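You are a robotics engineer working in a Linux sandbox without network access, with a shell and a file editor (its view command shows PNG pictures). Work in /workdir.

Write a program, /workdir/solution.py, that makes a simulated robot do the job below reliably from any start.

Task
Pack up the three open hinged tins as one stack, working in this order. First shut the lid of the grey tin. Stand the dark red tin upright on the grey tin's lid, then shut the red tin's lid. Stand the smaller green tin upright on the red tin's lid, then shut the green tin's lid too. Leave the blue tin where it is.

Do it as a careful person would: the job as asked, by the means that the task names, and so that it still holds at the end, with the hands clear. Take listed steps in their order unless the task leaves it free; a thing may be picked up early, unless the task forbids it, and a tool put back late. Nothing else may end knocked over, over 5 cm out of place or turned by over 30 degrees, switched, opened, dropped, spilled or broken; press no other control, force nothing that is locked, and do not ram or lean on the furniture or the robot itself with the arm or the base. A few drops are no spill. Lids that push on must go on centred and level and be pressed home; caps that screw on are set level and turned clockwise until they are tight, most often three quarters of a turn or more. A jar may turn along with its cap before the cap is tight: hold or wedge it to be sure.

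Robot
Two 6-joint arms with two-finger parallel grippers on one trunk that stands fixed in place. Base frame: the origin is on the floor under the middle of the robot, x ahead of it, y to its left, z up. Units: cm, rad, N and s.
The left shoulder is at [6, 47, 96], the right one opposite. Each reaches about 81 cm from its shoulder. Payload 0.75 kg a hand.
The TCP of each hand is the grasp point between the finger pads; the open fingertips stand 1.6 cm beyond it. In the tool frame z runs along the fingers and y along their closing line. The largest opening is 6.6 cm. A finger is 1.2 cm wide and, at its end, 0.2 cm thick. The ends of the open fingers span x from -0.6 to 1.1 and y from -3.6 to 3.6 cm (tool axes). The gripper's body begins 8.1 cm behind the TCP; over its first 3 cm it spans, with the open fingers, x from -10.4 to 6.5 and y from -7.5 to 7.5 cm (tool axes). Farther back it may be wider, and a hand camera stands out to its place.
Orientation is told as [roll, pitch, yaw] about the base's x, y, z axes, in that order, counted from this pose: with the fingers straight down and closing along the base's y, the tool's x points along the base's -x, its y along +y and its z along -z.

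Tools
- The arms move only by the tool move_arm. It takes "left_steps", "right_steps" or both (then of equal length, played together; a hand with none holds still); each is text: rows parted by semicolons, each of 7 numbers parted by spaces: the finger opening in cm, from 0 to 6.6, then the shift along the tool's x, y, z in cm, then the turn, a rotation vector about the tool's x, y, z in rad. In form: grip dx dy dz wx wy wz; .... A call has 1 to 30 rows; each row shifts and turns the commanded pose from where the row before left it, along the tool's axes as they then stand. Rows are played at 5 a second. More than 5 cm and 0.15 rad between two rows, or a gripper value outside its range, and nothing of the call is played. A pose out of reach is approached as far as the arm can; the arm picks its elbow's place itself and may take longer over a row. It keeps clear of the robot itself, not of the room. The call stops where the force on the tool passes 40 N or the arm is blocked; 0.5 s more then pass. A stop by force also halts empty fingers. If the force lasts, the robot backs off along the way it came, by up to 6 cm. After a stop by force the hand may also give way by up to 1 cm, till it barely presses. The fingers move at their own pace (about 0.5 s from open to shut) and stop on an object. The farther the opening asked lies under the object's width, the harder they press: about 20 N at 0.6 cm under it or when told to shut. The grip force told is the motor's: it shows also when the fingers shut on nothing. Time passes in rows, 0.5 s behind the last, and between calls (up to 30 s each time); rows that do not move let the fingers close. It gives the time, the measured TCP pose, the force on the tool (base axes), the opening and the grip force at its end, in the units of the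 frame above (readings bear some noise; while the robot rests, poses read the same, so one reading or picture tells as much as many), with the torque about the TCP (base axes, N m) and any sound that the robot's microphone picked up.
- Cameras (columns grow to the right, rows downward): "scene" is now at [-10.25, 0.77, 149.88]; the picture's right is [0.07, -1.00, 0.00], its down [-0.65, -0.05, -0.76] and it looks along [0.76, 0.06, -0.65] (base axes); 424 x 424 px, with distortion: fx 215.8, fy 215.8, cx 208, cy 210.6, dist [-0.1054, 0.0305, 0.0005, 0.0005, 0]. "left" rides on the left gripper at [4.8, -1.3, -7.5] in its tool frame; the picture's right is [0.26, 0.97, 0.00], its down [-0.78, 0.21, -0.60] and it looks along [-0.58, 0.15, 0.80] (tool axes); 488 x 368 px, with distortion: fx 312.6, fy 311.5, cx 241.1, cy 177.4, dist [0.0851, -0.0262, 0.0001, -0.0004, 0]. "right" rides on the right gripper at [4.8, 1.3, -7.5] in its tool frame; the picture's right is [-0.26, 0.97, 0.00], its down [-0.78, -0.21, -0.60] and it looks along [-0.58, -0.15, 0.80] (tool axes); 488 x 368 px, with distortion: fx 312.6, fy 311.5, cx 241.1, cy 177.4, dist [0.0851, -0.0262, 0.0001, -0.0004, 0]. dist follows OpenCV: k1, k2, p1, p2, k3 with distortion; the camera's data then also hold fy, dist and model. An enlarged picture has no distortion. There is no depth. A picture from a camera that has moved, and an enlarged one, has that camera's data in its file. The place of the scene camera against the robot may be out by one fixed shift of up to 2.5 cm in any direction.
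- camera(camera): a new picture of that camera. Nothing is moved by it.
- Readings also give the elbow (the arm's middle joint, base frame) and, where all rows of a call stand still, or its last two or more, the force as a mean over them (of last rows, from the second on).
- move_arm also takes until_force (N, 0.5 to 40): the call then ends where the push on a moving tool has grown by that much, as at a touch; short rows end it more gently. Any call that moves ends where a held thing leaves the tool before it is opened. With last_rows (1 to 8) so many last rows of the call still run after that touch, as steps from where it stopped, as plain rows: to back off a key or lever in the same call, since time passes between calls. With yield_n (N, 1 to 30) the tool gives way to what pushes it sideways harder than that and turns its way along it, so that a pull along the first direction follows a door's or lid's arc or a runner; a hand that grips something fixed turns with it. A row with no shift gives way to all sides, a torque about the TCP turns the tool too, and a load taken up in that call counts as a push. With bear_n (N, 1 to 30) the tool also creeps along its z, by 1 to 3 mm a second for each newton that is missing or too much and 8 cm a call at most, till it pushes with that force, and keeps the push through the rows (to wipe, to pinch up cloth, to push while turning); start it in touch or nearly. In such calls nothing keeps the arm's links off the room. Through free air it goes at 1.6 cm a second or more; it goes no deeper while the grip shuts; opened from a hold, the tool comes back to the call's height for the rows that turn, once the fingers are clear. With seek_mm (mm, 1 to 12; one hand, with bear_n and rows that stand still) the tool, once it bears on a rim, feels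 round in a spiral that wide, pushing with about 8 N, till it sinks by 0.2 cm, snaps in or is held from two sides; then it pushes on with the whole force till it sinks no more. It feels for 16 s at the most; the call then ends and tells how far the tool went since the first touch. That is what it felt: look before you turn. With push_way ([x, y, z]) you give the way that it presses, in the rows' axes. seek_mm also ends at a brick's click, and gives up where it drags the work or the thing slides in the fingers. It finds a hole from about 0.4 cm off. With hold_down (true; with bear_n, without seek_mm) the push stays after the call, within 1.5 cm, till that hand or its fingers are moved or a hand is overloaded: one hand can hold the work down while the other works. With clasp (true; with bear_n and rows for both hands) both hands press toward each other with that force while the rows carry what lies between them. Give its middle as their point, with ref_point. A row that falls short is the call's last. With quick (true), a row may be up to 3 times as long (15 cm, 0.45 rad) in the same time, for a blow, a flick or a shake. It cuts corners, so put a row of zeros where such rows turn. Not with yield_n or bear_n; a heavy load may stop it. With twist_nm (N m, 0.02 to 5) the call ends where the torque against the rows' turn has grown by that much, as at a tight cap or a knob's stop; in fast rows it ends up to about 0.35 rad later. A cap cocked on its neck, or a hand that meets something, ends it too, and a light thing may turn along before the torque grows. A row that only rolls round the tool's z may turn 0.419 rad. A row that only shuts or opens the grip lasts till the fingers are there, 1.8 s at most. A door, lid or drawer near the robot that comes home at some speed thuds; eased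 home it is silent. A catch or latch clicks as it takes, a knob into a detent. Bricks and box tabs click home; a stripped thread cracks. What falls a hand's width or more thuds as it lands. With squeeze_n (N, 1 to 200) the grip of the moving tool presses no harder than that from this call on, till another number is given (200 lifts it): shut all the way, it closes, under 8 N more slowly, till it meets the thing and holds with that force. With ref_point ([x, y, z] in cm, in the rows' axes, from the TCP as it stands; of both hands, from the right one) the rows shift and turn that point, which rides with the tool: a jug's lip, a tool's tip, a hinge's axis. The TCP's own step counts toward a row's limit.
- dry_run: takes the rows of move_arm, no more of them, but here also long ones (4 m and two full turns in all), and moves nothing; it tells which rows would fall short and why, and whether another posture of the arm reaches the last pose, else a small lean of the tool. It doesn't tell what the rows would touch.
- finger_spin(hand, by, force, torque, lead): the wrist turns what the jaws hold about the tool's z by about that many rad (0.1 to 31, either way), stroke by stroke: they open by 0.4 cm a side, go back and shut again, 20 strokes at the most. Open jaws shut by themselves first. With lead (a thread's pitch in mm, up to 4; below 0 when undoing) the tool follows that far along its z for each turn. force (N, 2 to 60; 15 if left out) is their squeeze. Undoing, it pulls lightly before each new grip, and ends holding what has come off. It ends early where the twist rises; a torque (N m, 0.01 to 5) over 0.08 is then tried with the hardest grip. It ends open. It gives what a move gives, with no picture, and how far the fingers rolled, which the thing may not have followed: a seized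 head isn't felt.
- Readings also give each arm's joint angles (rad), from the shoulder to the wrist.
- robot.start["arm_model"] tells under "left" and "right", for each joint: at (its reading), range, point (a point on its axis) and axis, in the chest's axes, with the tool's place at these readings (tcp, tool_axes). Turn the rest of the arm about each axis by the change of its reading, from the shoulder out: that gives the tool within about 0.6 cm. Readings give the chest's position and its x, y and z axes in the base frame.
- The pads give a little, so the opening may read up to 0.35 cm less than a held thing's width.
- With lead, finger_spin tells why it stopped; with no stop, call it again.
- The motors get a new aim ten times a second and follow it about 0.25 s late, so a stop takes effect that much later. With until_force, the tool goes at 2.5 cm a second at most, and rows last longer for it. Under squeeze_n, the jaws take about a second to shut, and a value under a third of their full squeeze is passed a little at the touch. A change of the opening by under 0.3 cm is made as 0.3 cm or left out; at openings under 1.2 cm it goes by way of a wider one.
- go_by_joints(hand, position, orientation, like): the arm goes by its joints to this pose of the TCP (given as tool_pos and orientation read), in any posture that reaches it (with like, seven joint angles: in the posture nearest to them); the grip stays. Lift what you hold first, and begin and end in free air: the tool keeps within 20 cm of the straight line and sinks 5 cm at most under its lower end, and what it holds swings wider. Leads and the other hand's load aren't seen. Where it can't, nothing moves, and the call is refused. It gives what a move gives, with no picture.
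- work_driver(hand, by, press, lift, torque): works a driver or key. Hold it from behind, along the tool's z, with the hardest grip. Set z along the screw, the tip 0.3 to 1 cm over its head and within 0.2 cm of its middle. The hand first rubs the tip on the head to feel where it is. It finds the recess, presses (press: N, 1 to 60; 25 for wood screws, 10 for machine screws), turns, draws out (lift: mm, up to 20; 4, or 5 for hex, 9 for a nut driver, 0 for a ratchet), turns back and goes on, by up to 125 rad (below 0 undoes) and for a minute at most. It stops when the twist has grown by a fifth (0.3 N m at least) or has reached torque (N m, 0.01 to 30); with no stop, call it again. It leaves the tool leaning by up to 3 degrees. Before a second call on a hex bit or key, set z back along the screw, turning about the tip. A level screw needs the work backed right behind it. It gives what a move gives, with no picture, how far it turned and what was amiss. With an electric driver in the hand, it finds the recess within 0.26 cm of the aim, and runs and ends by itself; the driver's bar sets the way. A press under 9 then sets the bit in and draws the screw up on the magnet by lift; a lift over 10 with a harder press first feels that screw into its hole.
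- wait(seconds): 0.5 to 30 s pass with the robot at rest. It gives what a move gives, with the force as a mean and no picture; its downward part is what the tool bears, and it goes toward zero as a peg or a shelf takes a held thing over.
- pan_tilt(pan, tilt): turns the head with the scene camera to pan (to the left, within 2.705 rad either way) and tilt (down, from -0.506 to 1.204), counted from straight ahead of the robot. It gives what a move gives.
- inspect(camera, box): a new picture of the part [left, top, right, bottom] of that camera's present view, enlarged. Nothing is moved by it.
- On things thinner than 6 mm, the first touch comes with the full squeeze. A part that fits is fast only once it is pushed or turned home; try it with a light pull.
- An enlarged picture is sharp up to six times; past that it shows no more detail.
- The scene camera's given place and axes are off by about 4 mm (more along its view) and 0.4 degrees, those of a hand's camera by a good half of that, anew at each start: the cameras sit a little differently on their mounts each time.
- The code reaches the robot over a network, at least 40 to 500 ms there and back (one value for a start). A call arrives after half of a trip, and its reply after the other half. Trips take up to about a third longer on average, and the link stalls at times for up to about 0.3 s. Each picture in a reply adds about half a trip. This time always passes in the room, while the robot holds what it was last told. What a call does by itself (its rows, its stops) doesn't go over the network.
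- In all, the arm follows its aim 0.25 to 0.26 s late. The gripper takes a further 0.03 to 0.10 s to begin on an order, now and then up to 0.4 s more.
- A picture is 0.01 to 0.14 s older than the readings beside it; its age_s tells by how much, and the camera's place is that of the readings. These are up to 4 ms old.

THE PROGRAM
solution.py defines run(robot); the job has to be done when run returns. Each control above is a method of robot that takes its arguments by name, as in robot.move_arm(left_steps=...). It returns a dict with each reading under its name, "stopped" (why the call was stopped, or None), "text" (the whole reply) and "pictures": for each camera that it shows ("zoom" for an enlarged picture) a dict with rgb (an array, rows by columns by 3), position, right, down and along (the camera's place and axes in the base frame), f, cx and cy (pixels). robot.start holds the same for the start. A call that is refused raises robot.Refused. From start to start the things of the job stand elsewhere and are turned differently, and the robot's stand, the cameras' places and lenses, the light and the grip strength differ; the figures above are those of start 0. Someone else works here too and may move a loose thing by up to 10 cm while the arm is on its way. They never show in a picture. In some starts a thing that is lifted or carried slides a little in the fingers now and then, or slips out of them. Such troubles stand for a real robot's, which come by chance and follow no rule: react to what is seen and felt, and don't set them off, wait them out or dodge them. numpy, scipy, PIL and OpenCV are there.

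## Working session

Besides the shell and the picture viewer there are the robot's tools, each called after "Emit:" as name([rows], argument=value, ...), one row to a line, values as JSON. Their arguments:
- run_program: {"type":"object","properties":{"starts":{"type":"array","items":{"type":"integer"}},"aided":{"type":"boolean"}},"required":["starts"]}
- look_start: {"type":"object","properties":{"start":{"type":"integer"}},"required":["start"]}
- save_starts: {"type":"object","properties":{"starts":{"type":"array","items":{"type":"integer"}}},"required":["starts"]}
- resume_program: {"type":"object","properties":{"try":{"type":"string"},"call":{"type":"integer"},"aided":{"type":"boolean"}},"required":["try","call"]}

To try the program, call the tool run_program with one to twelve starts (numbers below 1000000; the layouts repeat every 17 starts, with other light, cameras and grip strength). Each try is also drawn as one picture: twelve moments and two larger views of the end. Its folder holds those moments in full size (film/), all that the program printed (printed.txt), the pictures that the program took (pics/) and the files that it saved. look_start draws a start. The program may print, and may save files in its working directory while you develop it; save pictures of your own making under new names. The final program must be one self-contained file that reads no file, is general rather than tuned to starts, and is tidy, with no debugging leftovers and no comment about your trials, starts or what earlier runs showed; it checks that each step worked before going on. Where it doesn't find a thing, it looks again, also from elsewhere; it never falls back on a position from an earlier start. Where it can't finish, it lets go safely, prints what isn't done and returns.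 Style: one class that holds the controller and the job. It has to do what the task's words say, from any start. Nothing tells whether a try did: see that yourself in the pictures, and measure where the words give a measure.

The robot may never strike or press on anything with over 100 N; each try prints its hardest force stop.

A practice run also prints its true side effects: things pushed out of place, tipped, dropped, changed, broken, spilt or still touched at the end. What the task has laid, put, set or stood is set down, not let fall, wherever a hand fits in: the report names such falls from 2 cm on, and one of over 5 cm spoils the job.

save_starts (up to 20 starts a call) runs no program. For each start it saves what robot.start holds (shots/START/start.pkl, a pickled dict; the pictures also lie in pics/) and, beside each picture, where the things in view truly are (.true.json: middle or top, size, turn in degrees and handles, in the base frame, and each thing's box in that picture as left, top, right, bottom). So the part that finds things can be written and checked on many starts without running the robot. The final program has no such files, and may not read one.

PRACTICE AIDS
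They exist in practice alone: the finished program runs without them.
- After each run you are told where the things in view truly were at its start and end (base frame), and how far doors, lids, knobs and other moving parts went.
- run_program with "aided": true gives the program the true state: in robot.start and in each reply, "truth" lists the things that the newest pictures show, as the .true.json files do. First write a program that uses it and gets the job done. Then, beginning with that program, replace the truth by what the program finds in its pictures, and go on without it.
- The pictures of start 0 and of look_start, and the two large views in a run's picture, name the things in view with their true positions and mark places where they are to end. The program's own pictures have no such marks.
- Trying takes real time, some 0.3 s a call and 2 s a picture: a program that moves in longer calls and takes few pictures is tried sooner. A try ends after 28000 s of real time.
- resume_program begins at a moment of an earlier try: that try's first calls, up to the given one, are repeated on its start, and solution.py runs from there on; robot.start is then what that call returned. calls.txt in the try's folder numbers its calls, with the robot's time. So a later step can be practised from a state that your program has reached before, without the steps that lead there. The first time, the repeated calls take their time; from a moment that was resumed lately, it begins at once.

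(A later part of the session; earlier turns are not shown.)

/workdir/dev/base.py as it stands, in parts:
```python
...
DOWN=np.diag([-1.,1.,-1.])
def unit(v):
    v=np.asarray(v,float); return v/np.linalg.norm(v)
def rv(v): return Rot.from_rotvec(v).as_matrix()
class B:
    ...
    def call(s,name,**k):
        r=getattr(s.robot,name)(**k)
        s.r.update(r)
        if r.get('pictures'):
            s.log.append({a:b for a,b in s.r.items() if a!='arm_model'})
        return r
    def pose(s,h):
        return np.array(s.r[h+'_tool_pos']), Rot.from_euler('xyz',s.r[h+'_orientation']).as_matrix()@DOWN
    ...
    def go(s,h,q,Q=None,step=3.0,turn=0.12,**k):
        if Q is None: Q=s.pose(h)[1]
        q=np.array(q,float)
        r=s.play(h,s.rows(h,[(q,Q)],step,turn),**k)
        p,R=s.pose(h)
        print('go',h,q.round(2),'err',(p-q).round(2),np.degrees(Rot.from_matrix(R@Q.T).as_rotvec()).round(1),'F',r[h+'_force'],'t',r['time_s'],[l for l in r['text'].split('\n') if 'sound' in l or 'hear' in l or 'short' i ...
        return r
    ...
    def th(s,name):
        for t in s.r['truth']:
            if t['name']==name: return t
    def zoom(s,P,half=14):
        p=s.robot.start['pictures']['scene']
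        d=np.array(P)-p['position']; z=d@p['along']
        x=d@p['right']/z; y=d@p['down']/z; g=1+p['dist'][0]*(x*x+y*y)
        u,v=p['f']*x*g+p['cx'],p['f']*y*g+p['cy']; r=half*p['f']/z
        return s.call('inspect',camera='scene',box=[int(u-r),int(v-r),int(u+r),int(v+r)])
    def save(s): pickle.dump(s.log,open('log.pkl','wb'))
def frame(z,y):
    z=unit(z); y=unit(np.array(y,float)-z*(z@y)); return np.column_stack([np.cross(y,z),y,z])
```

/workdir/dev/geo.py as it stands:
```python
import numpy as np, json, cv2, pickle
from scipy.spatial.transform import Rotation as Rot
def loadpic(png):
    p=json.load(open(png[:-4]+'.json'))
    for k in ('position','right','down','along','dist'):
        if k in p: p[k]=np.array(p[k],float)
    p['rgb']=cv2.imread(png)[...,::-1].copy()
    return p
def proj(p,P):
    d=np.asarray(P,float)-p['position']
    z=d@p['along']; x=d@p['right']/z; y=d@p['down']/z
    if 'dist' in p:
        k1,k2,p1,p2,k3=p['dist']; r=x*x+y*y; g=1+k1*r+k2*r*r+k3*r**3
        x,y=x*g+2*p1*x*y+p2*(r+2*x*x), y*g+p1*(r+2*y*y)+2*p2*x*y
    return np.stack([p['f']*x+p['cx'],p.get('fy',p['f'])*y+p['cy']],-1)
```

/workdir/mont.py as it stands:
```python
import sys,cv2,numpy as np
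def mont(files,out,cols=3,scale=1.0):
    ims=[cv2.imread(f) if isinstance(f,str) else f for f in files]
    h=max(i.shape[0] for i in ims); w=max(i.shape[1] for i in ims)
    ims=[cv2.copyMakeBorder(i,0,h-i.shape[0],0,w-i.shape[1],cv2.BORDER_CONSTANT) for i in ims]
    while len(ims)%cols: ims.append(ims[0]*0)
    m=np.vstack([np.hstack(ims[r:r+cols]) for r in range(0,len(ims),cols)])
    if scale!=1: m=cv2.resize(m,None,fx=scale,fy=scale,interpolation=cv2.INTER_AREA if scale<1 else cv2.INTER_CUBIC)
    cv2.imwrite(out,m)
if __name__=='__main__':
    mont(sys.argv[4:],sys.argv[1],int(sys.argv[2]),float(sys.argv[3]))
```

```bash
cd /workdir; sed -e "s/('thread spool[^)]*),*//g" -e "s/('pocket change ', \[40.9, 10.0, 94.2\], 90.0, 0)//" -e 's/None//g' runs/004_start0/printed.txt | head -42 | cut -c1-190; cd runs/004_start0/pics; ls *.png | tr '\n' ' '
```

```text
go left [ 27.4  13.  117. ] err [-0.01  0.34 -0.48] [1.  0.1 0.4] F [-5.8, 12.0, -10.4] t 3.1 []
jaw 0 0.0 14.5
go left [ 30.27  10.59 104.46] err [-0.04 -0.2   0.72] [-0.7 -0.5 -0.2] F [-0.8, -2.3, 7.2] t 6.5 []
go left [ 33.63  10.59 105.62] err [-0.16  0.11 -0.58] [0.1 0.2 0.2] F [-9.5, 11.8, -7.9] t 8.2 []
go left [ 36.23  10.59 105.96] err [-0.02 -0.05 -0.03] [0.4 0.4 0.2] F [-10.3, 12.0, -8.2] t 9.6 []
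go left [ 38.8   10.59 105.4 ] err [-0.05 -0.02 -0.08] [ 0.2  0.  -0.3] F [-8.4, 9.4, -2.7] t 11.0 []
go left [ 40.51  10.59 104.41] err [-0.01 -0.    0.07] [ 0.1  0.4 -0. ] F [-11.8, 11.9, -4.7] t 12.4 []
  ## 45 [('pocket change ', [39.2, 10.0, 100.7], 48.6, ), ('mending tin', [38.9, 28.0, 94.2], 90.0, 0), ('mending tin li', [32.6, 28.0, 101.4], 108.0, ), ,  ]
go left [ 41.91  10.59 103.02] err [ 0.31 -0.2   0.21] [-0.4 -0.4 -0.1] F [-1.5, 1.3, 2.9] t 14.4 []
  ## 30 [('pocket change ', [40.2, 10.0, 99.8], 32.6, ), ('mending tin', [38.9, 28.0, 94.2], 90.0, 0), ('mending tin li', [32.6, 28.0, 101.4], 108.0, ), ,  ]
go left [ 42.62  10.59 101.91] err [-0.09 -0.1   0.53] [-0.3 -0.4  0.1] F [2.0, -2.0, 6.5] t 16.1 []
  ## 20 [('pocket change ', [40.5, 10.0, 99.2], 24.0, ), ('mending tin', [38.9, 28.0, 94.2], 90.0, 0), ('mending tin li', [32.6, 28.0, 101.4], 108.0, ), ,  ]
go left [ 43.13  10.59 100.69] err [ 0.    0.02 -0.03] [-0.  -0.1  0. ] F [1.4, -2.4, 7.5] t 17.8 ['heard: thud']
  ## 10 [('pocket change ', [41.1, 10.0, 97.4], -0.0, ), ('mending tin', [38.9, 28.0, 94.2], 90.0, 0), ('mending tin li', [32.6, 28.0, 101.4], 108.0, ), ,  ]
go left [ 43.3   10.59 100.05] err [-0.06  0.01 -0.02] [-0.  -0.1  0. ] F [1.9, -2.3, 7.3] t 19.2 []
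  ## 5 [('pocket change ', [41.1, 10.0, 97.4], -0.0, ), ('mending tin', [38.9, 28.0, 94.2], 90.0, 0), ('mending tin li', [32.6, 28.0, 101.4], 108.0, ), ,  ]
go left [43.41 10.59 99.4 ] err [0.14 0.04 0.02] [-0.1 -0.2  0.1] F [1.6, -2.4, 8.0] t 20.8 []
  ## 0 [('pocket change ', [41.1, 10.0, 97.3], -0.0, ), ('mending tin', [38.9, 28.0, 94.2], 90.0, 0), ('mending tin li', [32.6, 28.0, 101.4], 108.0, ), ,  ]
go left [43.46 10.59 98.88] err [ 0.15 -0.01  0.49] [-0.3 -0.4  0.2] F [3.6, -3.8, 13.1] t 22.3 []
  ## -4 [('pocket change ', [41.1, 9.9, 97.3], -0.0, ), ('mending tin', [38.9, 28.0, 94.2], 90.0, 0), ('mending tin li', [32.6, 28.0, 101.4], 108.0, ), ('pocket change ', [41.0, 9.9, 94.2], 
go left [ 43.41  10.59 117.4 ] err [ 0.09  0.11 -1.2 ] [ 0.7  0.6 -0.2] F [-15.9, 16.2, -14.9] t 25.0 []
jaw 6.6 6.6 0.1
  ## shut [('pocket change ', [41.1, 10.0, 97.4], -0.0, ), ('mending tin', [38.9, 28.0, 94.2], 90.0, 0), ('mending tin li', [32.6, 28.0, 101.4], 108.0, ), ,  ]
go left [ 29.83  40.92 110.1 ] err [ 0.37 -0.17 -0.08] [-0.3  0.5  0.1] F [11.5, -0.1, 6.4] t 30.4 []
go left [ 29.96  34.23 109.7 ] err [-0.41  0.16  0.23] [ 0.1 -0.5 -0.3] F [1.3, 1.3, 3.5] t 32.3 []
go left [ 31.95  31.5  103.56] err [0.01 0.05 0.38] [-0.1 -0.8 -0.2] F [0.8, 1.7, 7.8] t 34.6 []
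go left [ 31.95  31.5  103.56] err [ 0.11 -0.03 -0.1 ] [ 0.1 -0.   0.2] F [0.2, 1.4, 7.3] t 35.7 []
  ## pre [('pocket change ', [41.1, 10.0, 97.4], -0.0, ), ('mending tin', [38.9, 28.0, 94.2], 90.0, 0), ('mending tin li', [32.6, 28.0, 101.4], 108.0, ),   ]
jaw 0 0.68 20.3
  ## closed [('pocket change ', [41.1, 10.0, 97.4], -0.0, ), ('mending tin', [39.0, 27.9, 94.3], 88.0, 1), ('mending tin li', [32.6, 28.0, 101.3], 108.0, ),   ]
go left [ 31.95  31.5  107.56] err [-0.01 -0.02 -1.12] [ 0.6  1.3 -0.6] F [-5.1, 0.2, -11.2] t 41.1 []
  ## lifted [('pocket change ', [41.1, 10.0, 97.4], -0.0, ), ('mending tin', [38.9, 27.9, 97.4], 88.0, 1), ('mending tin li', [32.5, 28.1, 104.5], 108.0, ),   ]
  ## waited [('pocket change ', [41.1, 10.0, 97.4], -0.0, ), ('mending tin', [39.0, 27.9, 97.6], 87.0, 1), ('mending tin li', [32.6, 28.1, 104.7], 108.0, ),   ]
go left [ 31.95  31.5  103.56] err [ 0.24 -0.08  0.43] [-0.1 -0.1 -0. ] F [7.3, -0.3, 5.0] t 49.6 []
  ## down [('pocket change ', [41.1, 10.0, 97.4], -0.0, ), ('mending tin', [39.4, 27.8, 95.0], 88.0, 2), ('mending tin li', [32.8, 28.0, 102.0], 108.0, ),   ]
jaw 6.6 6.58 0.1
go left [ 29.67  34.62 110.57] err [-0.1  -0.02 -0.76] [0.3 0.6 0.2] F [2.5, -2.9, -8.0] t 53.2 []
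  ## released [('pocket change ', [41.1, 10.0, 97.4], -0.0, ), ('mending tin', [39.6, 27.8, 94.2], 88.0, 0), ('mending tin li', [33.5, 28.0, 101.4], 106.1, ),   ]
go left [ 43.95  35.8  116.6 ] err [-0.41  0.1   1.01] [-0.8 -1.2 -0.2] F [-15.7, 0.2, -14.0] t 55.7 []
jaw 2.6 2.58 0.1
go left [ 43.95  32.14 102.13] err [0.17 0.13 0.16] [-0.   0.1  0.5] F [5.1, 0.4, 6.2] t 59.1 []
go left [43.95 29.8  96.6 ] err [-0.03 -0.11  0.3 ] [ 0.2 -0.6  0.1] F [2.2, 0.0, 7.3] t 61.4 []
000_left.png 000_right.png 000_scene.png 010_zoom.png 012_zoom.png 014_zoom.png 017_zoom.png 019_zoom.png 021_zoom.png 023_zoom.png 027_zoom.png 030_left.png 032_left.png 036_left.png 037_zoom.png 039_zoom.png 040_left.png 043_zoom.png 046_zoom.png 048_zoom.png 052_zoom.png 057_left.png 060_left.png 061_zoom.png 064_zoom.png 065_left.png 067_zoom.png 070_zoom.png 072_zoom.png 076_zoom.png 
```

```bash
cd /workdir; cat > dev/e3.py <<'E'
def run(robot):
    b=B(robot)
    for h,sg in (('left',1),('right',-1)):
        p,R=b.pose(h)
        if abs(p[1])<40: b.go(h,[27,47*sg,118],DOWN)
    b.call('pan_tilt',pan=0.0,tilt=0.75)
    r=b.call('camera',camera='scene'); robot.start['pictures']['scene']=r['pictures']['scene']
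    T={}
    for n,W,H in (('mending tin',9,5.5),('pocket change tin',9,5.5),('plant label tin',8,6.5)):
        L=b.th(n+' lid'); ax=-np.array(L['axis']); ax=unit(ax); yv=np.cross([0,0,1],ax)
        T[n]=np.array(L['pivot'])-yv*W/2
    for n in T: b.zoom(T[n]+[0,0,1],15)
    a=np.radians(108); u=np.array([np.cos(a),0,np.sin(a)]); n=np.array([-np.sin(a),0,np.cos(a)])
    h='left'; t=0.7
    Q=frame(-u*np.cos(t)+np.array([0,-1,0])*np.sin(t),-n)
    G=T['mending tin']+[-4.5,3,0]+7*u
    b.go(h,G-13*Q[:,2]+7*Q[:,0]+[0,0,4],Q); b.call('inspect',camera=h,box=[0,0,488,368])
    b.go(h,G-7*Q[:,2],Q); b.call('inspect',camera=h,box=[0,0,488,368])
    b.zoom(T['mending tin']+[0,0,1],15)
    b.go(h,G-13*Q[:,2]+[0,0,4],Q)
    h='right'; c=T['plant label tin']
    az=np.arctan2(c[1]+47,c[0]-6)
    Q=rv([0,0,az])@rv([0,-0.15,0])@DOWN
    b.go(h,c+[-14*np.cos(az),-14*np.sin(az),17],Q); b.call('inspect',camera=h,box=[0,0,488,368])
    b.save()
E
cat dev/base.py dev/e3.py > solution.py
```

```text
(no output)
```

Emit:
run_program(starts=[18,19,21,23,24,25,26,27,28,31,32,33], aided=true)

```text
start 18: the program ran to its end; ended at 14 s after 14 calls; force stops 0; side effects: none; picture: runs/005_start18/film.png
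truly, at the start (base frame, cm): pocket change tin lid middle [46.7, 12.0, 101.4], turned to 108.0 degrees (shut 0.0, open 108.0); mending tin middle [51.0, 30.0, 94.2], turned 90.0 degrees; mending tin lid middle [44.7, 30.0, 101.4], turned to 108.0 degrees (shut 0.0, open 108.0); plant label tin middle [50.8, -8.7, 94.7], turned 34.0 degrees; plant label tin lid middle [47.6, -4.1, 101.9], turned to 108.0 degrees (shut 0.0, open 108.0); thread spool middle [52.3, 25.1, 93.6], turned 97.0 degrees; thread spool middle [52.3, 29.4, 93.6], turned 83.0 degrees; pocket change tin middle [53.0, 12.0, 94.2], turned 90.0 degrees
truly, at the end (base frame, cm): pocket change tin lid middle [46.7, 12.0, 101.4], turned to 108.0 degrees (shut 0.0, open 108.0); mending tin middle [51.0, 30.0, 94.2], turned 90.0 degrees; mending tin lid middle [44.7, 30.0, 101.4], turned to 108.0 degrees (shut 0.0, open 108.0); plant label tin middle [50.8, -8.7, 94.7], turned 34.0 degrees; plant label tin lid middle [47.6, -4.1, 101.9], turned to 108.0 degrees (shut 0.0, open 108.0); plant label middle [52.0, -10.7, 92.0], turned 34.0 degrees; plant label middle [50.8, -9.0, 92.0], turned 35.0 degrees; plant label middle [49.7, -7.4, 92.0], turned 34.0 degrees; thread spool middle [52.3, 29.4, 93.6], turned 83.0 degrees; thread spool middle [52.3, 25.1, 93.6], turned 97.0 degrees; pocket change tin middle [53.0, 12.0, 94.2], turned 90.0 degrees; pan cabinet drawer middle [48.5, 59.0, 77.0], slid to 0.0 (shut 0.0, open 39.2)
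truly, parts that move: pocket change tin lid turns from 0 (shut) to 108 (open) degrees: 108 at the start, 108 to 108 on the way, 108 at the end; mending tin lid turns from 0 (shut) to 108 (open) degrees: 108 at the start, 108 to 108 on the way, 108 at the end; plant label tin lid turns from 0 (shut) to 108 (open) degrees: 108 at the start, 108 to 108 on the way, 108 at the end; pan cabinet drawer slides from 0 (shut) to 392 (open) mm: 0 at the start, 0 to 0 on the way, 0 at the end; flower bulb tin lid turns from 0 (shut) to 108 (open) degrees: -0 at the start, -0 to -0 on the way, -0 at the end; food box cabinet drawer slides from 0 (shut) to 392 (open) mm: 0 at the start, 0 to 0 on the way, 0 at the end
go left [ 27.  47. 118.] err [ 0.26  0.05 -0.22] [-0.3  0.7 -0.1] F [9.2, -0.7, 9.8] t 2.4 []
go left [ 42.66  46.73 112.82] err [-0.48 -0.01  0.31] [-0.1 -0.1  0.2] F [-10.2, -6.5, -7.9] t 8.1 []
go left [ 42.68  37.51 108.75] err [ 0.47  0.17 -0.61] [-0.3  0.8 -0.4] F [13.4, 3.4, 2.5] t 9.6 []
go left [ 41.26  41.37 117.11] err [ 0.05 -0.1  -0.46] [ 0.2 -0.  -0.2] F [3.1, -1.2, -6.9] t 11.4 []
go right [ 40.1  -17.82 115.  ] err [ 0.01 -0.15 -0.23] [-0.6  0.1 -0.4] F [-15.0, -13.4, -15.1] t 14.2 []

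start 19: the program ran to its end; ended at 14 s after 13 calls; force stops 0; side effects: none; picture: runs/005_start19/film.png
truly, at the start (base frame, cm): pocket change tin lid middle [27.5, 5.0, 101.4], turned to 108.0 degrees (shut 0.0, open 108.0); mending tin middle [31.8, 23.0, 94.2], turned 90.0 degrees; mending tin lid middle [25.5, 23.0, 101.4], turned to 108.0 degrees (shut 0.0, open 108.0); plant label tin middle [39.6, -15.3, 94.7], turned -14.0 degrees; plant label tin lid middle [40.9, -9.8, 101.9], turned to 108.0 degrees (shut 0.0, open 108.0); thread spool middle [33.1, 18.1, 93.6], turned 97.0 degrees; plant label middle [38.9, -17.5, 92.0], turned -14.0 degrees; plant label middle [39.4, -15.6, 92.0], turned -13.0 degrees; plant label middle [39.9, -13.6, 92.0], turned -14.0 degrees; pan cabinet drawer middle [48.5, 39.0, 77.0], slid to 0.0 (shut 0.0, open 39.2)
truly, at the end (base frame, cm): pocket change tin lid middle [27.5, 5.0, 101.4], turned to 108.0 degrees (shut 0.0, open 108.0); mending tin middle [31.8, 23.0, 94.2], turned 90.0 degrees; mending tin lid middle [25.5, 23.0, 101.4], turned to 108.0 degrees (shut 0.0, open 108.0); plant label tin middle [39.6, -15.3, 94.7], turned -14.0 degrees; plant label tin lid middle [40.9, -9.8, 101.9], turned to 108.0 degrees (shut 0.0, open 108.0); plant label middle [38.9, -17.5, 92.0], turned -14.0 degrees; plant label middle [39.4, -15.6, 92.0], turned -13.0 degrees; plant label middle [39.9, -13.6, 92.0], turned -14.0 degrees; thread spool middle [33.1, 18.1, 93.6], turned 97.0 degrees; pocket change tin middle [33.8, 5.0, 94.2], turned 90.0 degrees; flower bulb tin lid middle [56.0, 5.0, 98.4], turned to -0.0 degrees (shut 0.0, open 108.0); food box cabinet drawer middle [48.5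, -12.0, 76.9], slid to 0.0 (shut 0.0, open 39.2)
truly, parts that move: pocket change tin lid turns from 0 (shut) to 108 (open) degrees: 108 at the start, 108 to 108 on the way, 108 at the end; mending tin lid turns from 0 (shut) to 108 (open) degrees: 108 at the start, 108 to 108 on the way, 108 at the end; plant label tin lid turns from 0 (shut) to 108 (open) degrees: 108 at the start, 108 to 108 on the way, 108 at the end; pan cabinet drawer slides from 0 (shut) to 392 (open) mm: 0 at the start, 0 to 0 on the way, 0 at the end; flower bulb tin lid turns from 0 (shut) to 108 (open) degrees: -0 at the start, -0 to -0 on the way, -0 at the end; food box cabinet drawer slides from 0 (shut) to 392 (open) mm: 0 at the start, 0 to 0 on the way, 0 at the end
go left [ 23.46  39.73 112.82] err [0.1  0.19 0.12] [ 0.3 -0.5  0.2] F [6.6, -1.3, 6.5] t 6.6 []
go left [ 23.48  30.51 108.75] err [-0.36 -0.06  0.25] [-0.  -0.5 -0.2] F [1.2, 2.8, 6.9] t 8.6 []
go left [ 22.06  34.37 117.11] err [-0.02 -0.02 -0.6 ] [ 0.3  0.4 -0. ] F [-7.4, -2.3, -11.4] t 10.9 []
go right [ 29.37 -24.9  115.  ] err [-0.19 -0.27 -0.15] [-0.6  0.2 -0.5] F [-7.5, -7.2, -8.3] t 13.2 []

start 21: the program ran to its end; ended at 15 s after 13 calls; force stops 0; side effects: none; picture: runs/005_start21/film.png
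truly, at the start (base frame, cm): pocket change tin lid middle [40.1, 5.0, 101.4], turned to 108.0 degrees (shut 0.0, open 108.0); mending tin middle [44.4, 23.0, 94.2], turned 90.0 degrees; mending tin lid middle [38.1, 23.0, 101.4], turned to 108.0 degrees (shut 0.0, open 108.0); plant label tin middle [51.7, -18.8, 94.7], turned -172.0 degrees; plant label tin lid middle [52.5, -24.4, 101.9], turned to 108.0 degrees (shut 0.0, open 108.0); thread spool middle [45.7, 18.1, 93.6], turned 97.0 degrees; plant label middle [52.1, -20.5, 92.0], turned -172.0 degrees; plant label middle [51.8, -18.5, 92.0], turned -172.0 degrees
truly, at the end (base frame, cm): pocket change tin lid middle [40.1, 5.0, 101.4], turned to 108.0 degrees (shut 0.0, open 108.0); mending tin middle [44.4, 23.0, 94.2], turned 90.0 degrees; mending tin lid middle [38.1, 23.0, 101.4], turned to 108.0 degrees (shut 0.0, open 108.0); plant label tin middle [51.7, -18.8, 94.7], turned -172.0 degrees; plant label tin lid middle [52.5, -24.4, 101.9], turned to 108.0 degrees (shut 0.0, open 108.0); plant label middle [52.1, -20.5, 92.0], turned -172.0 degrees; plant label middle [51.8, -18.5, 92.0], turned -172.0 degrees; plant label middle [51.5, -16.5, 92.0], turned -173.0 degrees; thread spool middle [45.7, 18.1, 93.6], turned 97.0 degrees; pocket change tin middle [46.4, 5.0, 94.2], turned 90.0 degrees; food box cabinet drawer middle [58.5, -12.0, 76.9], slid to 0.0 (shut 0.0, open 39.2)
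truly, parts that move: pocket change tin lid turns from 0 (shut) to 108 (open) degrees: 108 at the start, 108 to 108 on the way, 108 at the end; mending tin lid turns from 0 (shut) to 108 (open) degrees: 108 at the start, 108 to 108 on the way, 108 at the end; plant label tin lid turns from 0 (shut) to 108 (open) degrees: 108 at the start, 108 to 108 on the way, 108 at the end; pan cabinet drawer slides from 0 (shut) to 392 (open) mm: 0 at the start, 0 to 0 on the way, 0 at the end; flower bulb tin lid turns from 0 (shut) to 108 (open) degrees: -0 at the start, -0 to -0 on the way, -0 at the end; food box cabinet drawer slides from 0 (shut) to 392 (open) mm: 0 at the start, 0 to 0 on the way, 0 at the end
go left [ 36.06  39.73 112.82] err [0.04 0.04 0.3 ] [ 0.4 -0.7  0.5] F [0.6, -2.4, 4.1] t 7.0 []
go left [ 36.08  30.51 108.75] err [-0.15 -0.13 -0.11] [-0.1  0.1 -0.4] F [2.7, -0.4, 4.9] t 9.3 []
go left [ 34.66  34.37 117.11] err [ 0.3   0.04 -0.97] [ 0.   1.8 -0.4] F [-0.4, -0.5, -9.5] t 11.7 []
go right [ 39.76 -26.18 115.  ] err [-0.29 -0.43 -0.04] [-0.5  0.3 -0.5] F [-12.9, -7.9, -12.1] t 14.1 []

start 23: the program ran to its end; ended at 17 s after 13 calls; force stops 0; side effects: none; picture: runs/005_start23/film.png
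truly, at the start (base frame, cm): pocket change tin lid middle [42.9, 10.0, 101.4], turned to 108.0 degrees (shut 0.0, open 108.0); mending tin middle [47.2, 28.0, 94.2], turned 90.0 degrees; mending tin lid middle [40.9, 28.0, 101.4], turned to 108.0 degrees (shut 0.0, open 108.0); plant label tin middle [54.7, -18.3, 94.7], turned 113.0 degrees; plant label tin lid middle [49.5, -20.5, 101.9], turned to 108.0 degrees (shut 0.0, open 108.0); thread spool middle [48.5, 23.1, 93.6], turned 97.0 degrees
truly, at the end (base frame, cm): pocket change tin lid middle [42.9, 10.0, 101.4], turned to 108.0 degrees (shut 0.0, open 108.0); mending tin middle [47.2, 28.0, 94.2], turned 90.0 degrees; mending tin lid middle [40.9, 28.0, 101.4], turned to 108.0 degrees (shut 0.0, open 108.0); plant label tin middle [54.7, -18.3, 94.7], turned 113.0 degrees; plant label tin lid middle [49.5, -20.5, 101.9], turned to 108.0 degrees (shut 0.0, open 108.0); thread spool middle [48.5, 23.1, 93.6], turned 97.0 degrees; pocket change tin middle [49.2, 10.0, 94.2], turned 90.0 degrees
truly, parts that move: pocket change tin lid turns from 0 (shut) to 108 (open) degrees: 108 at the start, 108 to 108 on the way, 108 at the end; mending tin lid turns from 0 (shut) to 108 (open) degrees: 108 at the start, 108 to 108 on the way, 108 at the end; plant label tin lid turns from 0 (shut) to 108 (open) degrees: 108 at the start, 108 to 108 on the way, 108 at the end; pan cabinet drawer slides from 0 (shut) to 392 (open) mm: 0 at the start, 0 to 0 on the way, 0 at the end; flower bulb tin lid turns from 0 (shut) to 108 (open) degrees: -0 at the start, -0 to -0 on the way, -0 at the end
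go left [ 38.86  44.73 112.82] err [-0.15  0.09 -0.28] [ 0.4 -0.1  0.5] F [-11.1, -5.7, -10.5] t 7.8 []
go left [ 38.88  35.51 108.75] err [ 0.39  0.21 -0.14] [-0.1  0.9 -0.4] F [13.3, 1.9, 5.7] t 10.1 []
go left [ 37.46  39.37 117.11] err [-0.42 -0.07 -0.49] [-0.2  0.5 -0.1] F [0.5, -1.6, -9.0] t 13.0 []
go right [ 42.64 -25.39 115.  ] err [ 0.04 -0.21 -0.06] [-0.3 -0.2 -0.4] F [-14.1, -9.2, -12.8] t 15.8 []

start 24: the program ran to its end; ended at 17 s after 14 calls; force stops 0; side effects: none; picture: runs/005_start24/film.png
truly, at the start (base frame, cm): pocket change tin lid middle [46.7, 17.2, 101.4], turned to 108.0 degrees (shut 0.0, open 108.0); mending tin middle [51.0, 35.2, 94.2], turned 90.0 degrees; mending tin lid middle [44.7, 35.2, 101.4], turned to 108.0 degrees (shut 0.0, open 108.0); plant label tin middle [37.0, -0.3, 94.7], turned 174.0 degrees; plant label tin lid middle [36.4, -5.9, 101.9], turned to 108.0 degrees (shut 0.0, open 108.0); thread spool middle [52.3, 34.6, 93.6], turned 83.0 degrees; thread spool middle [52.3, 30.3, 93.6], turned 97.0 degrees; pocket change tin middle [53.0, 17.2, 94.2], turned 90.0 degrees; plant label middle [37.4, 2.0, 92.0], turned 174.0 degrees
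truly, at the end (base frame, cm): pocket change tin lid middle [46.7, 17.2, 101.4], turned to 108.0 degrees (shut 0.0, open 108.0); mending tin middle [51.0, 35.2, 94.2], turned 90.0 degrees; mending tin lid middle [44.7, 35.2, 101.4], turned to 108.0 degrees (shut 0.0, open 108.0); plant label tin middle [37.0, -0.3, 94.7], turned 174.0 degrees; plant label tin lid middle [36.4, -5.9, 101.9], turned to 108.0 degrees (shut 0.0, open 108.0); plant label middle [37.0, -2.0, 92.0], turned 174.0 degrees; plant label middle [37.2, 0.0, 92.0], turned 175.0 degrees; thread spool middle [52.3, 34.6, 93.6], turned 83.0 degrees; plant label middle [37.4, 2.0, 92.0], turned 174.0 degrees; thread spool middle [52.3, 30.3, 93.6], turned 97.0 degrees; pocket change tin middle [53.0, 17.2, 94.2], turned 90.0 degrees; pan cabinet drawer middle [48.5, 39.0, 77.0], slid to 0.0 (shut 0.0, open 39.2); brass token middle [54.8, 16.3, 92.0], turned 93.0 degrees; food box cabinet drawer middle [48.5, -12.0, 76.9], slid to 0.0 (shut 0.0, open 39.2)
truly, parts that move: pocket change tin lid turns from 0 (shut) to 108 (open) degrees: 108 at the start, 108 to 108 on the way, 108 at the end; mending tin lid turns from 0 (shut) to 108 (open) degrees: 108 at the start, 108 to 108 on the way, 108 at the end; plant label tin lid turns from 0 (shut) to 108 (open) degrees: 108 at the start, 108 to 108 on the way, 108 at the end; pan cabinet drawer slides from 0 (shut) to 392 (open) mm: 0 at the start, 0 to 0 on the way, 0 at the end; flower bulb tin lid turns from 0 (shut) to 108 (open) degrees: -0 at the start, -0 to -0 on the way, -0 at the end; food box cabinet drawer slides from 0 (shut) to 392 (open) mm: 0 at the start, 0 to 0 on the way, 0 at the end
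go left [ 27.  47. 118.] err [ 0.21 -0.06 -0.03] [ 0.   0.4 -0.1] F [9.1, -0.3, 12.4] t 1.7 []
go left [ 42.66  51.93 112.82] err [-0.39 -0.05  0.03] [-0.   0.   0.1] F [-12.2, -8.4, -10.0] t 8.9 []
go left [ 42.68  42.71 108.75] err [ 0.6   0.45 -0.35] [ 0.   0.6 -0.5] F [15.1, 4.9, 4.5] t 10.9 []
go left [ 41.26  46.57 117.11] err [-0.07 -0.33 -0.66] [-0.4  0.5  0.5] F [-0.4, -1.3, -9.1] t 13.3 []
go right [ 29.26 -11.98 115.  ] err [-0.06 -0.18 -0.2 ] [-0.7 -0.3 -0.3] F [-9.2, -13.4, -13.2] t 16.5 []

start 25: the program ran to its end; ended at 19 s after 14 calls; force stops 0; side effects: none; picture: runs/005_start25/film.png
truly, at the start (base frame, cm): pocket change tin lid middle [46.7, 15.0, 101.4], turned to 108.0 degrees (shut 0.0, open 108.0); mending tin middle [51.0, 33.0, 94.2], turned 90.0 degrees; mending tin lid middle [44.7, 33.0, 101.4], turned to 108.0 degrees (shut 0.0, open 108.0); plant label tin middle [50.3, -5.0, 94.7], turned 19.0 degrees; plant label tin lid middle [48.5, 0.3, 101.9], turned to 108.0 degrees (shut 0.0, open 108.0); thread spool middle [52.3, 28.1, 93.6], turned 97.0 degrees; thread spool middle [52.3, 32.4, 93.6], turned 83.0 degrees; pocket change tin middle [53.0, 15.0, 94.2], turned 90.0 degrees
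truly, at the end (base frame, cm): pocket change tin lid middle [46.7, 15.0, 101.4], turned to 108.0 degrees (shut 0.0, open 108.0); mending tin middle [51.0, 33.0, 94.2], turned 90.0 degrees; mending tin lid middle [44.7, 33.0, 101.4], turned to 108.0 degrees (shut 0.0, open 108.0); plant label tin middle [50.3, -5.0, 94.7], turned 19.0 degrees; plant label tin lid middle [48.5, 0.3, 101.9], turned to 108.0 degrees (shut 0.0, open 108.0); plant label middle [50.9, -7.2, 92.0], turned 19.0 degrees; plant label middle [50.3, -5.3, 92.0], turned 20.0 degrees; plant label middle [49.6, -3.4, 92.0], turned 19.0 degrees; thread spool middle [52.3, 32.4, 93.6], turned 83.0 degrees; thread spool middle [52.3, 28.1, 93.6], turned 97.0 degrees; pocket change tin middle [53.0, 15.0, 94.2], turned 90.0 degrees; pan cabinet drawer middle [48.5, 59.0, 77.0], slid to 0.0 (shut 0.0, open 39.2); food box cabinet drawer middle [48.5, 8.0, 76.9], slid to 0.0 (shut 0.0, open 39.2)
truly, parts that move: pocket change tin lid turns from 0 (shut) to 108 (open) degrees: 108 at the start, 108 to 108 on the way, 108 at the end; mending tin lid turns from 0 (shut) to 108 (open) degrees: 108 at the start, 108 to 108 on the way, 108 at the end; plant label tin lid turns from 0 (shut) to 108 (open) degrees: 108 at the start, 108 to 108 on the way, 108 at the end; pan cabinet drawer slides from 0 (shut) to 392 (open) mm: 0 at the start, 0 to 0 on the way, 0 at the end; flower bulb tin lid turns from 0 (shut) to 108 (open) degrees: -0 at the start, -0 to -0 on the way, -0 at the end; food box cabinet drawer slides from 0 (shut) to 392 (open) mm: 0 at the start, 0 to 0 on the way, 0 at the end
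go left [ 27.  47. 118.] err [ 0.35  0.   -0.04] [-0.4  0.8 -0.2] F [10.5, -0.1, 12.5] t 2.5 []
go left [ 42.66  49.73 112.82] err [-0.44  0.09 -0.11] [ 0.1 -0.   0.3] F [-12.9, -8.2, -9.6] t 10.0 []
go left [ 42.68  40.51 108.75] err [ 0.32  0.39 -0.5 ] [-0.1  0.8 -0.6] F [15.3, 3.9, 4.2] t 12.2 []
go left [ 41.26  44.37 117.11] err [-0.21 -0.38 -0.3 ] [-0.3  0.7 -0.1] F [-1.7, -1.0, -9.6] t 14.7 []
go right [ 40.17 -14.61 115.  ] err [-0.03  0.07 -0.27] [-0.6  0.  -0.3] F [-17.8, -18.0, -19.1] t 18.1 []

start 26: the program ran to its end; ended at 10 s after 13 calls; force stops 0; side effects: none; picture: runs/005_start26/film.png
truly, at the start (base frame, cm): pocket change tin lid middle [46.7, -10.4, 101.4], turned to 108.0 degrees (shut 0.0, open 108.0); mending tin middle [51.0, 7.6, 94.2], turned 90.0 degrees; mending tin lid middle [44.7, 7.6, 101.4], turned to 108.0 degrees (shut 0.0, open 108.0); plant label tin middle [44.3, -34.2, 94.7], turned 47.0 degrees; plant label tin lid middle [40.2, -30.4, 101.9], turned to 108.0 degrees (shut 0.0, open 108.0); plant label middle [45.9, -35.9, 92.0], turned 47.0 degrees; pan cabinet drawer middle [48.5, 39.0, 77.0], slid to 0.0 (shut 0.0, open 39.2)
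truly, at the end (base frame, cm): pocket change tin lid middle [46.7, -10.4, 101.4], turned to 108.0 degrees (shut 0.0, open 108.0); mending tin middle [51.0, 7.6, 94.2], turned 90.0 degrees; mending tin lid middle [44.7, 7.6, 101.4], turned to 108.0 degrees (shut 0.0, open 108.0); plant label tin middle [44.3, -34.2, 94.7], turned 47.0 degrees; plant label tin lid middle [40.2, -30.4, 101.9], turned to 108.0 degrees (shut 0.0, open 108.0); plant label middle [42.9, -33.2, 92.0], turned 47.0 degrees; plant label middle [44.4, -34.5, 92.0], turned 48.0 degrees; plant label middle [45.9, -35.9, 92.0], turned 47.0 degrees; pocket change tin middle [53.0, -10.4, 94.2], turned 90.0 degrees
truly, parts that move: pocket change tin lid turns from 0 (shut) to 108 (open) degrees: 108 at the start, 108 to 108 on the way, 108 at the end; mending tin lid turns from 0 (shut) to 108 (open) degrees: 108 at the start, 108 to 108 on the way, 108 at the end; plant label tin lid turns from 0 (shut) to 108 (open) degrees: 108 at the start, 108 to 108 on the way, 108 at the end; pan cabinet drawer slides from 0 (shut) to 392 (open) mm: 0 at the start, 0 to 0 on the way, 0 at the end; food box cabinet drawer slides from 0 (shut) to 392 (open) mm: 0 at the start, 0 to 0 on the way, 0 at the end; flower bulb tin lid turns from 0 (shut) to 108 (open) degrees: -0 at the start, -0 to -0 on the way, -0 at the end
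go left [ 42.66  24.33 112.82] err [-0.18  0.17 -0.18] [0.8 0.2 0.5] F [-11.4, 4.1, -5.9] t 5.4 []
go left [ 42.68  15.11 108.75] err [-0.08  0.    0.  ] [-0.  -0.2 -0.4] F [-9.2, 7.2, -4.7] t 6.9 []
go left [ 41.26  18.97 117.11] err [ 0.46 -0.56 -1.27] [ 0.4  1.2 -0.6] F [1.2, -1.1, -6.4] t 8.4 []
go right [ 31.06 -38.64 115.  ] err [ 0.37 -0.07 -0.33] [-0.4  0.7 -0.2] F [10.3, 2.5, 9.9] t 9.9 []

start 27: the program ran to its end; ended at 10 s after 13 calls; force stops 0; side effects: none; picture: runs/005_start27/film.png
truly, at the start (base frame, cm): pocket change tin lid middle [28.5, 5.0, 101.4], turned to 108.0 degrees (shut 0.0, open 108.0); mending tin middle [32.8, 23.0, 94.2], turned 90.0 degrees; mending tin lid middle [26.5, 23.0, 101.4], turned to 108.0 degrees (shut 0.0, open 108.0); plant label tin middle [43.7, -21.3, 94.7], turned 54.0 degrees; plant label tin lid middle [39.1, -18.0, 101.9], turned to 108.0 degrees (shut 0.0, open 108.0); thread spool middle [34.1, 18.1, 93.6], turned 97.0 degrees; pan cabinet drawer middle [48.5, 39.0, 77.0], slid to 0.0 (shut 0.0, open 39.2)
truly, at the end (base frame, cm): pocket change tin lid middle [28.5, 5.0, 101.4], turned to 108.0 degrees (shut 0.0, open 108.0); mending tin middle [32.8, 23.0, 94.2], turned 90.0 degrees; mending tin lid middle [26.5, 23.0, 101.4], turned to 108.0 degrees (shut 0.0, open 108.0); plant label tin middle [43.7, -21.3, 94.7], turned 54.0 degrees; plant label tin lid middle [39.1, -18.0, 101.9], turned to 108.0 degrees (shut 0.0, open 108.0); plant label middle [42.2, -20.4, 92.0], turned 54.0 degrees; plant label middle [43.9, -21.6, 92.0], turned 55.0 degrees; plant label middle [45.5, -22.8, 92.0], turned 54.0 degrees; thread spool middle [34.1, 18.1, 93.6],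 turned 97.0 degrees; pocket change tin middle [34.8, 5.0, 94.2], turned 90.0 degrees; food box cabinet drawer middle [48.5, -12.0, 76.9], slid to 0.0 (shut 0.0, open 39.2)
truly, parts that move: pocket change tin lid turns from 0 (shut) to 108 (open) degrees: 108 at the start, 108 to 108 on the way, 108 at the end; mending tin lid turns from 0 (shut) to 108 (open) degrees: 108 at the start, 108 to 108 on the way, 108 at the end; plant label tin lid turns from 0 (shut) to 108 (open) degrees: 108 at the start, 108 to 108 on the way, 108 at the end; pan cabinet drawer slides from 0 (shut) to 392 (open) mm: 0 at the start, 0 to 0 on the way, 0 at the end; flower bulb tin lid turns from 0 (shut) to 108 (open) degrees: -0 at the start, -0 to -0 on the way, -0 at the end; food box cabinet drawer slides from 0 (shut) to 392 (open) mm: 0 at the start, 0 to 0 on the way, 0 at the end
go left [ 24.46  39.73 112.82] err [ 0.18  0.13 -0.  ] [ 0.4 -0.1  0.3] F [6.5, -0.7, 5.5] t 5.4 []
go left [ 24.48  30.51 108.75] err [-0.21 -0.03  0.22] [-0.2 -0.6 -0.5] F [1.2, 2.2, 5.1] t 6.9 []
go left [ 23.06  34.37 117.11] err [ 0.02 -0.13 -0.61] [0.1 0.8 0.4] F [0.1, -4.0, -7.1] t 8.5 []
go right [ 32.18 -29.2  115.  ] err [-0.35 -0.24 -0.18] [-0.3  0.1 -0.6] F [-8.8, -6.1, -10.1] t 10.3 []

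start 28: the program ran to its end; ended at 11 s after 13 calls; force stops 0; side effects: none; picture: runs/005_start28/film.png
truly, at the start (base frame, cm): pocket change tin lid middle [43.3, 5.0, 101.4], turned to 108.0 degrees (shut 0.0, open 108.0); mending tin middle [47.6, 23.0, 94.2], turned 90.0 degrees; mending tin lid middle [41.3, 23.0, 101.4], turned to 108.0 degrees (shut 0.0, open 108.0); plant label tin middle [45.9, -23.5, 94.7], turned -69.0 degrees; plant label tin lid middle [51.1, -21.5, 101.9], turned to 108.0 degrees (shut 0.0, open 108.0); plant label middle [47.4, -22.7, 92.0], turned -69.0 degrees
truly, at the end (base frame, cm): pocket change tin lid middle [43.3, 5.0, 101.4], turned to 108.0 degrees (shut 0.0, open 108.0); mending tin middle [47.6, 23.0, 94.2], turned 90.0 degrees; mending tin lid middle [41.3, 23.0, 101.4], turned to 108.0 degrees (shut 0.0, open 108.0); plant label tin middle [45.9, -23.5, 94.7], turned -69.0 degrees; plant label tin lid middle [51.1, -21.5, 101.9], turned to 108.0 degrees (shut 0.0, open 108.0); plant label middle [45.6, -23.5, 92.0], turned -68.0 degrees; plant label middle [47.4, -22.7, 92.0], turned -69.0 degrees; pocket change tin middle [49.6, 5.0, 94.2], turned 90.0 degrees; pan cabinet drawer middle [58.5, 39.0, 77.0], slid to 0.0 (shut 0.0, open 39.2)
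truly, parts that move: pocket change tin lid turns from 0 (shut) to 108 (open) degrees: 108 at the start, 108 to 108 on the way, 108 at the end; mending tin lid turns from 0 (shut) to 108 (open) degrees: 108 at the start, 108 to 108 on the way, 108 at the end; plant label tin lid turns from 0 (shut) to 108 (open) degrees: 108 at the start, 108 to 108 on the way, 108 at the end; pan cabinet drawer slides from 0 (shut) to 392 (open) mm: 0 at the start, 0 to 0 on the way, 0 at the end; flower bulb tin lid turns from 0 (shut) to 108 (open) degrees: -0 at the start, -0 to -0 on the way, -0 at the end
go left [ 39.26  39.73 112.82] err [-0.29  0.01 -0.09] [0.3 0.2 0.3] F [-10.9, -3.7, -10.4] t 5.6 []
go left [ 39.28  30.51 108.75] err [0.18 0.19 0.73] [-0.  -0.9 -0.4] F [2.3, 1.4, 5.9] t 7.2 []
go left [ 37.86  34.37 117.11] err [ 0.38 -0.24 -1.45] [-0.   1.9  0.1] F [0.1, -1.3, -8.6] t 8.8 []
go right [ 33.8  -30.64 115.  ] err [-0.22 -0.19 -0.08] [-0.3  0.1 -0.6] F [-8.5, -5.2, -7.4] t 10.6 []

start 31: the program ran to its end; ended at 16 s after 13 calls; force stops 0; side effects: none; picture: runs/005_start31/film.png
truly, at the start (base frame, cm): pocket change tin lid middle [46.7, 0.1, 101.4], turned to 108.0 degrees (shut 0.0, open 108.0); mending tin middle [51.0, 18.1, 94.2], turned 90.0 degrees; mending tin lid middle [44.7, 18.1, 101.4], turned to 108.0 degrees (shut 0.0, open 108.0); plant label tin middle [60.3, -21.8, 94.7], turned 33.0 degrees; plant label tin lid middle [57.3, -17.1, 101.9], turned to 108.0 degrees (shut 0.0, open 108.0); pan cabinet drawer middle [48.5, 49.0, 77.0], slid to 0.0 (shut 0.0, open 39.2)
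truly, at the end (base frame, cm): pocket change tin lid middle [46.7, 0.1, 101.4], turned to 108.0 degrees (shut 0.0, open 108.0); mending tin middle [51.0, 18.1, 94.2], turned 90.0 degrees; mending tin lid middle [44.7, 18.1, 101.4], turned to 108.0 degrees (shut 0.0, open 108.0); plant label tin middle [60.3, -21.8, 94.7], turned 33.0 degrees; plant label tin lid middle [57.3, -17.1, 101.9], turned to 108.0 degrees (shut 0.0, open 108.0); plant label middle [59.3, -20.4, 92.0], turned 33.0 degrees; plant label middle [60.3, -22.1, 92.0], turned 33.0 degrees; plant label middle [61.4, -23.8, 92.0], turned 32.0 degrees; pocket change tin middle [53.0, 0.1, 94.2], turned 90.0 degrees; brass token middle [54.8, -0.8, 92.0], turned 93.0 degrees; flower bulb tin lid middle [75.2, 0.1, 98.4], turned to -0.0 degrees (shut 0.0, open 108.0); pan cabinet drawer middle [48.5, 49.0, 77.0], slid to 0.0 (shut 0.0, open 39.2); flower bulb tin middle [75.0, 0.1, 94.7], turned 90.0 degrees
truly, parts that move: pocket change tin lid turns from 0 (shut) to 108 (open) degrees: 108 at the start, 108 to 108 on the way, 108 at the end; mending tin lid turns from 0 (shut) to 108 (open) degrees: 108 at the start, 108 to 108 on the way, 108 at the end; plant label tin lid turns from 0 (shut) to 108 (open) degrees: 108 at the start, 108 to 108 on the way, 108 at the end; pan cabinet drawer slides from 0 (shut) to 392 (open) mm: 0 at the start, 0 to 0 on the way, 0 at the end; food box cabinet drawer slides from 0 (shut) to 392 (open) mm: 0 at the start, 0 to 0 on the way, 0 at the end; flower bulb tin lid turns from 0 (shut) to 108 (open) degrees: -0 at the start, -0 to -0 on the way, -0 at the end
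go left [ 42.66  34.83 112.82] err [-0.18  0.07 -0.2 ] [0.5 0.2 0.4] F [-12.3, -1.8, -8.9] t 7.6 []
go left [ 42.68  25.61 108.75] err [0.09 0.09 0.76] [-0.2 -0.7 -0.5] F [2.2, 0.6, 6.6] t 9.9 []
go left [ 41.26  29.47 117.11] err [ 0.52 -0.4  -1.56] [0.3 2.1 0. ] F [0.5, -1.6, -8.8] t 12.5 []
go right [ 47.57 -27.67 115.  ] err [-0.05  0.07  0.04] [-0.4  0.1 -0.5] F [-19.4, -9.5, -14.8] t 15.2 []

start 32: the program ran to its end; ended at 10 s after 13 calls; force stops 0; side effects: none; picture: runs/005_start32/film.png
truly, at the start (base frame, cm): pocket change tin lid middle [40.4, 5.0, 101.4], turned to 108.0 degrees (shut 0.0, open 108.0); mending tin middle [44.7, 23.0, 94.2], turned 90.0 degrees; mending tin lid middle [38.4, 23.0, 101.4], turned to 108.0 degrees (shut 0.0, open 108.0); plant label tin middle [45.5, -23.4, 94.7], turned 92.0 degrees; plant label tin lid middle [39.9, -23.6, 101.9], turned to 108.0 degrees (shut 0.0, open 108.0); pan cabinet drawer middle [48.5, 39.0, 77.0], slid to 0.0 (shut 0.0, open 39.2)
truly, at the end (base frame, cm): pocket change tin lid middle [40.4, 5.0, 101.4], turned to 108.0 degrees (shut 0.0, open 108.0); mending tin middle [44.7, 23.0, 94.2], turned 90.0 degrees; mending tin lid middle [38.4, 23.0, 101.4], turned to 108.0 degrees (shut 0.0, open 108.0); plant label tin middle [45.5, -23.4, 94.7], turned 92.0 degrees; plant label tin lid middle [39.9, -23.6, 101.9], turned to 108.0 degrees (shut 0.0, open 108.0); plant label middle [47.8, -23.5, 92.0], turned 92.0 degrees; pocket change tin middle [46.7, 5.0, 94.2], turned 90.0 degrees; pan cabinet drawer middle [48.5, 39.0, 77.0], slid to 0.0 (shut 0.0, open 39.2); food box cabinet drawer middle [48.5, -12.0, 76.9], slid to 0.0 (shut 0.0, open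 39.2)
truly, parts that move: pocket change tin lid turns from 0 (shut) to 108 (open) degrees: 108 at the start, 108 to 108 on the way, 108 at the end; mending tin lid turns from 0 (shut) to 108 (open) degrees: 108 at the start, 108 to 108 on the way, 108 at the end; plant label tin lid turns from 0 (shut) to 108 (open) degrees: 108 at the start, 108 to 108 on the way, 108 at the end; pan cabinet drawer slides from 0 (shut) to 392 (open) mm: 0 at the start, 0 to 0 on the way, 0 at the end; flower bulb tin lid turns from 0 (shut) to 108 (open) degrees: -0 at the start, -0 to -0 on the way, -0 at the end; food box cabinet drawer slides from 0 (shut) to 392 (open) mm: 0 at the start, 0 to 0 on the way, 0 at the end
go left [ 36.36  39.73 112.82] err [0.   0.09 0.35] [ 0.5 -0.9  0.2] F [0.9, -2.7, 4.9] t 5.3 []
go left [ 36.38  30.51 108.75] err [-0.12  0.22  0.22] [-0.1  0.1 -0.4] F [1.9, 0.8, 7.2] t 6.8 []
go left [ 34.96  34.37 117.11] err [ 0.53 -0.36 -1.53] [-0.1  2.2  0.1] F [1.3, -2.5, -9.2] t 8.4 []
go right [ 33.49 -30.53 115.  ] err [-0.15 -0.22 -0.09] [-0.7  0.4 -0.5] F [-10.9, -6.0, -10.3] t 10.1 []

start 33: the program ran to its end; ended at 12 s after 13 calls; force stops 0; side effects: none; picture: runs/005_start33/film.png
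truly, at the start (base frame, cm): pocket change tin lid middle [46.7, 10.0, 101.4], turned to 108.0 degrees (shut 0.0, open 108.0); mending tin middle [51.0, 28.0, 94.2], turned 90.0 degrees; mending tin lid middle [44.7, 28.0, 101.4], turned to 108.0 degrees (shut 0.0, open 108.0); plant label tin middle [49.7, -9.4, 94.7], turned 61.0 degrees; plant label tin lid middle [44.8, -6.7, 101.9], turned to 108.0 degrees (shut 0.0, open 108.0); pan cabinet drawer middle [48.5, 34.0, 77.0], slid to 0.0 (shut 0.0, open 39.2)
truly, at the end (base frame, cm): pocket change tin lid middle [46.7, 10.0, 101.4], turned to 108.0 degrees (shut 0.0, open 108.0); mending tin middle [51.0, 28.0, 94.2], turned 90.0 degrees; mending tin lid middle [44.7, 28.0, 101.4], turned to 108.0 degrees (shut 0.0, open 108.0); plant label tin middle [49.7, -9.4, 94.7], turned 61.0 degrees; plant label tin lid middle [44.8, -6.7, 101.9], turned to 108.0 degrees (shut 0.0, open 108.0); plant label middle [48.1, -8.7, 92.0], turned 61.0 degrees; plant label middle [49.9, -9.7, 92.0], turned 62.0 degrees; plant label middle [51.6, -10.6, 92.0], turned 61.0 degrees; pocket change tin middle [53.0, 10.0, 94.2], turned 90.0 degrees; brass token middle [54.9, 13.2, 92.0], turned 86.0 degrees; food box cabinet drawer middle [48.5, -17.0, 76.9], slid to 0.0 (shut 0.0, open 39.2); brass token middle [54.8, 9.1, 92.0], turned 93.0 degrees; pan cabinet drawer middle [48.5, 34.0, 77.0], slid to 0.0 (shut 0.0, open 39.2)
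truly, parts that move: pocket change tin lid turns from 0 (shut) to 108 (open) degrees: 108 at the start, 108 to 108 on the way, 108 at the end; mending tin lid turns from 0 (shut) to 108 (open) degrees: 108 at the start, 108 to 108 on the way, 108 at the end; plant label tin lid turns from 0 (shut) to 108 (open) degrees: 108 at the start, 108 to 108 on the way, 108 at the end; pan cabinet drawer slides from 0 (shut) to 392 (open) mm: 0 at the start, 0 to 0 on the way, 0 at the end; flower bulb tin lid turns from 0 (shut) to 108 (open) degrees: -0 at the start, -0 to -0 on the way, -0 at the end; food box cabinet drawer slides from 0 (shut) to 392 (open) mm: 0 at the start, 0 to 0 on the way, 0 at the end
go left [ 42.66  44.73 112.82] err [-0.24  0.06 -0.06] [0.1 0.1 0.4] F [-10.9, -4.8, -7.4] t 5.8 []
go left [ 42.68  35.51 108.75] err [ 0.55 -0.02 -0.63] [ 0.2  0.9 -0.4] F [13.8, 1.7, 3.9] t 7.4 []
go left [ 41.26  39.37 117.11] err [-0.01  0.11 -0.55] [-0.3  0.8 -0. ] F [2.4, -0.7, -7.9] t 9.2 []
go right [ 39.1  -18.54 115.  ] err [-0.13 -0.15 -0.09] [-0.3  0.  -0.3] F [-16.3, -13.9, -16.3] t 11.9 []
```

```bash
cd /workdir
python3 - <<'E'
import pickle,glob,cv2,numpy as np
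from mont import mont
L=[pickle.load(open(f,'rb')) for f in sorted(glob.glob('runs/005*/log.pkl'))]
g=lambda l,i:list(l[i]['pictures'].values())[0]['rgb'][...,::-1].copy()
print([len(l) for l in L])
mont([g(l,2) for l in L]+[g(l,3) for l in L],'pics/m.png',6,0.62)
mont([g(l,i) for l in L[::3] for i in (4,5,6,7)],'pics/m2.png',4,0.7)
E
```

```text
[8, 8, 8, 8, 8, 8, 8, 8, 8, 8, 8, 8]
```

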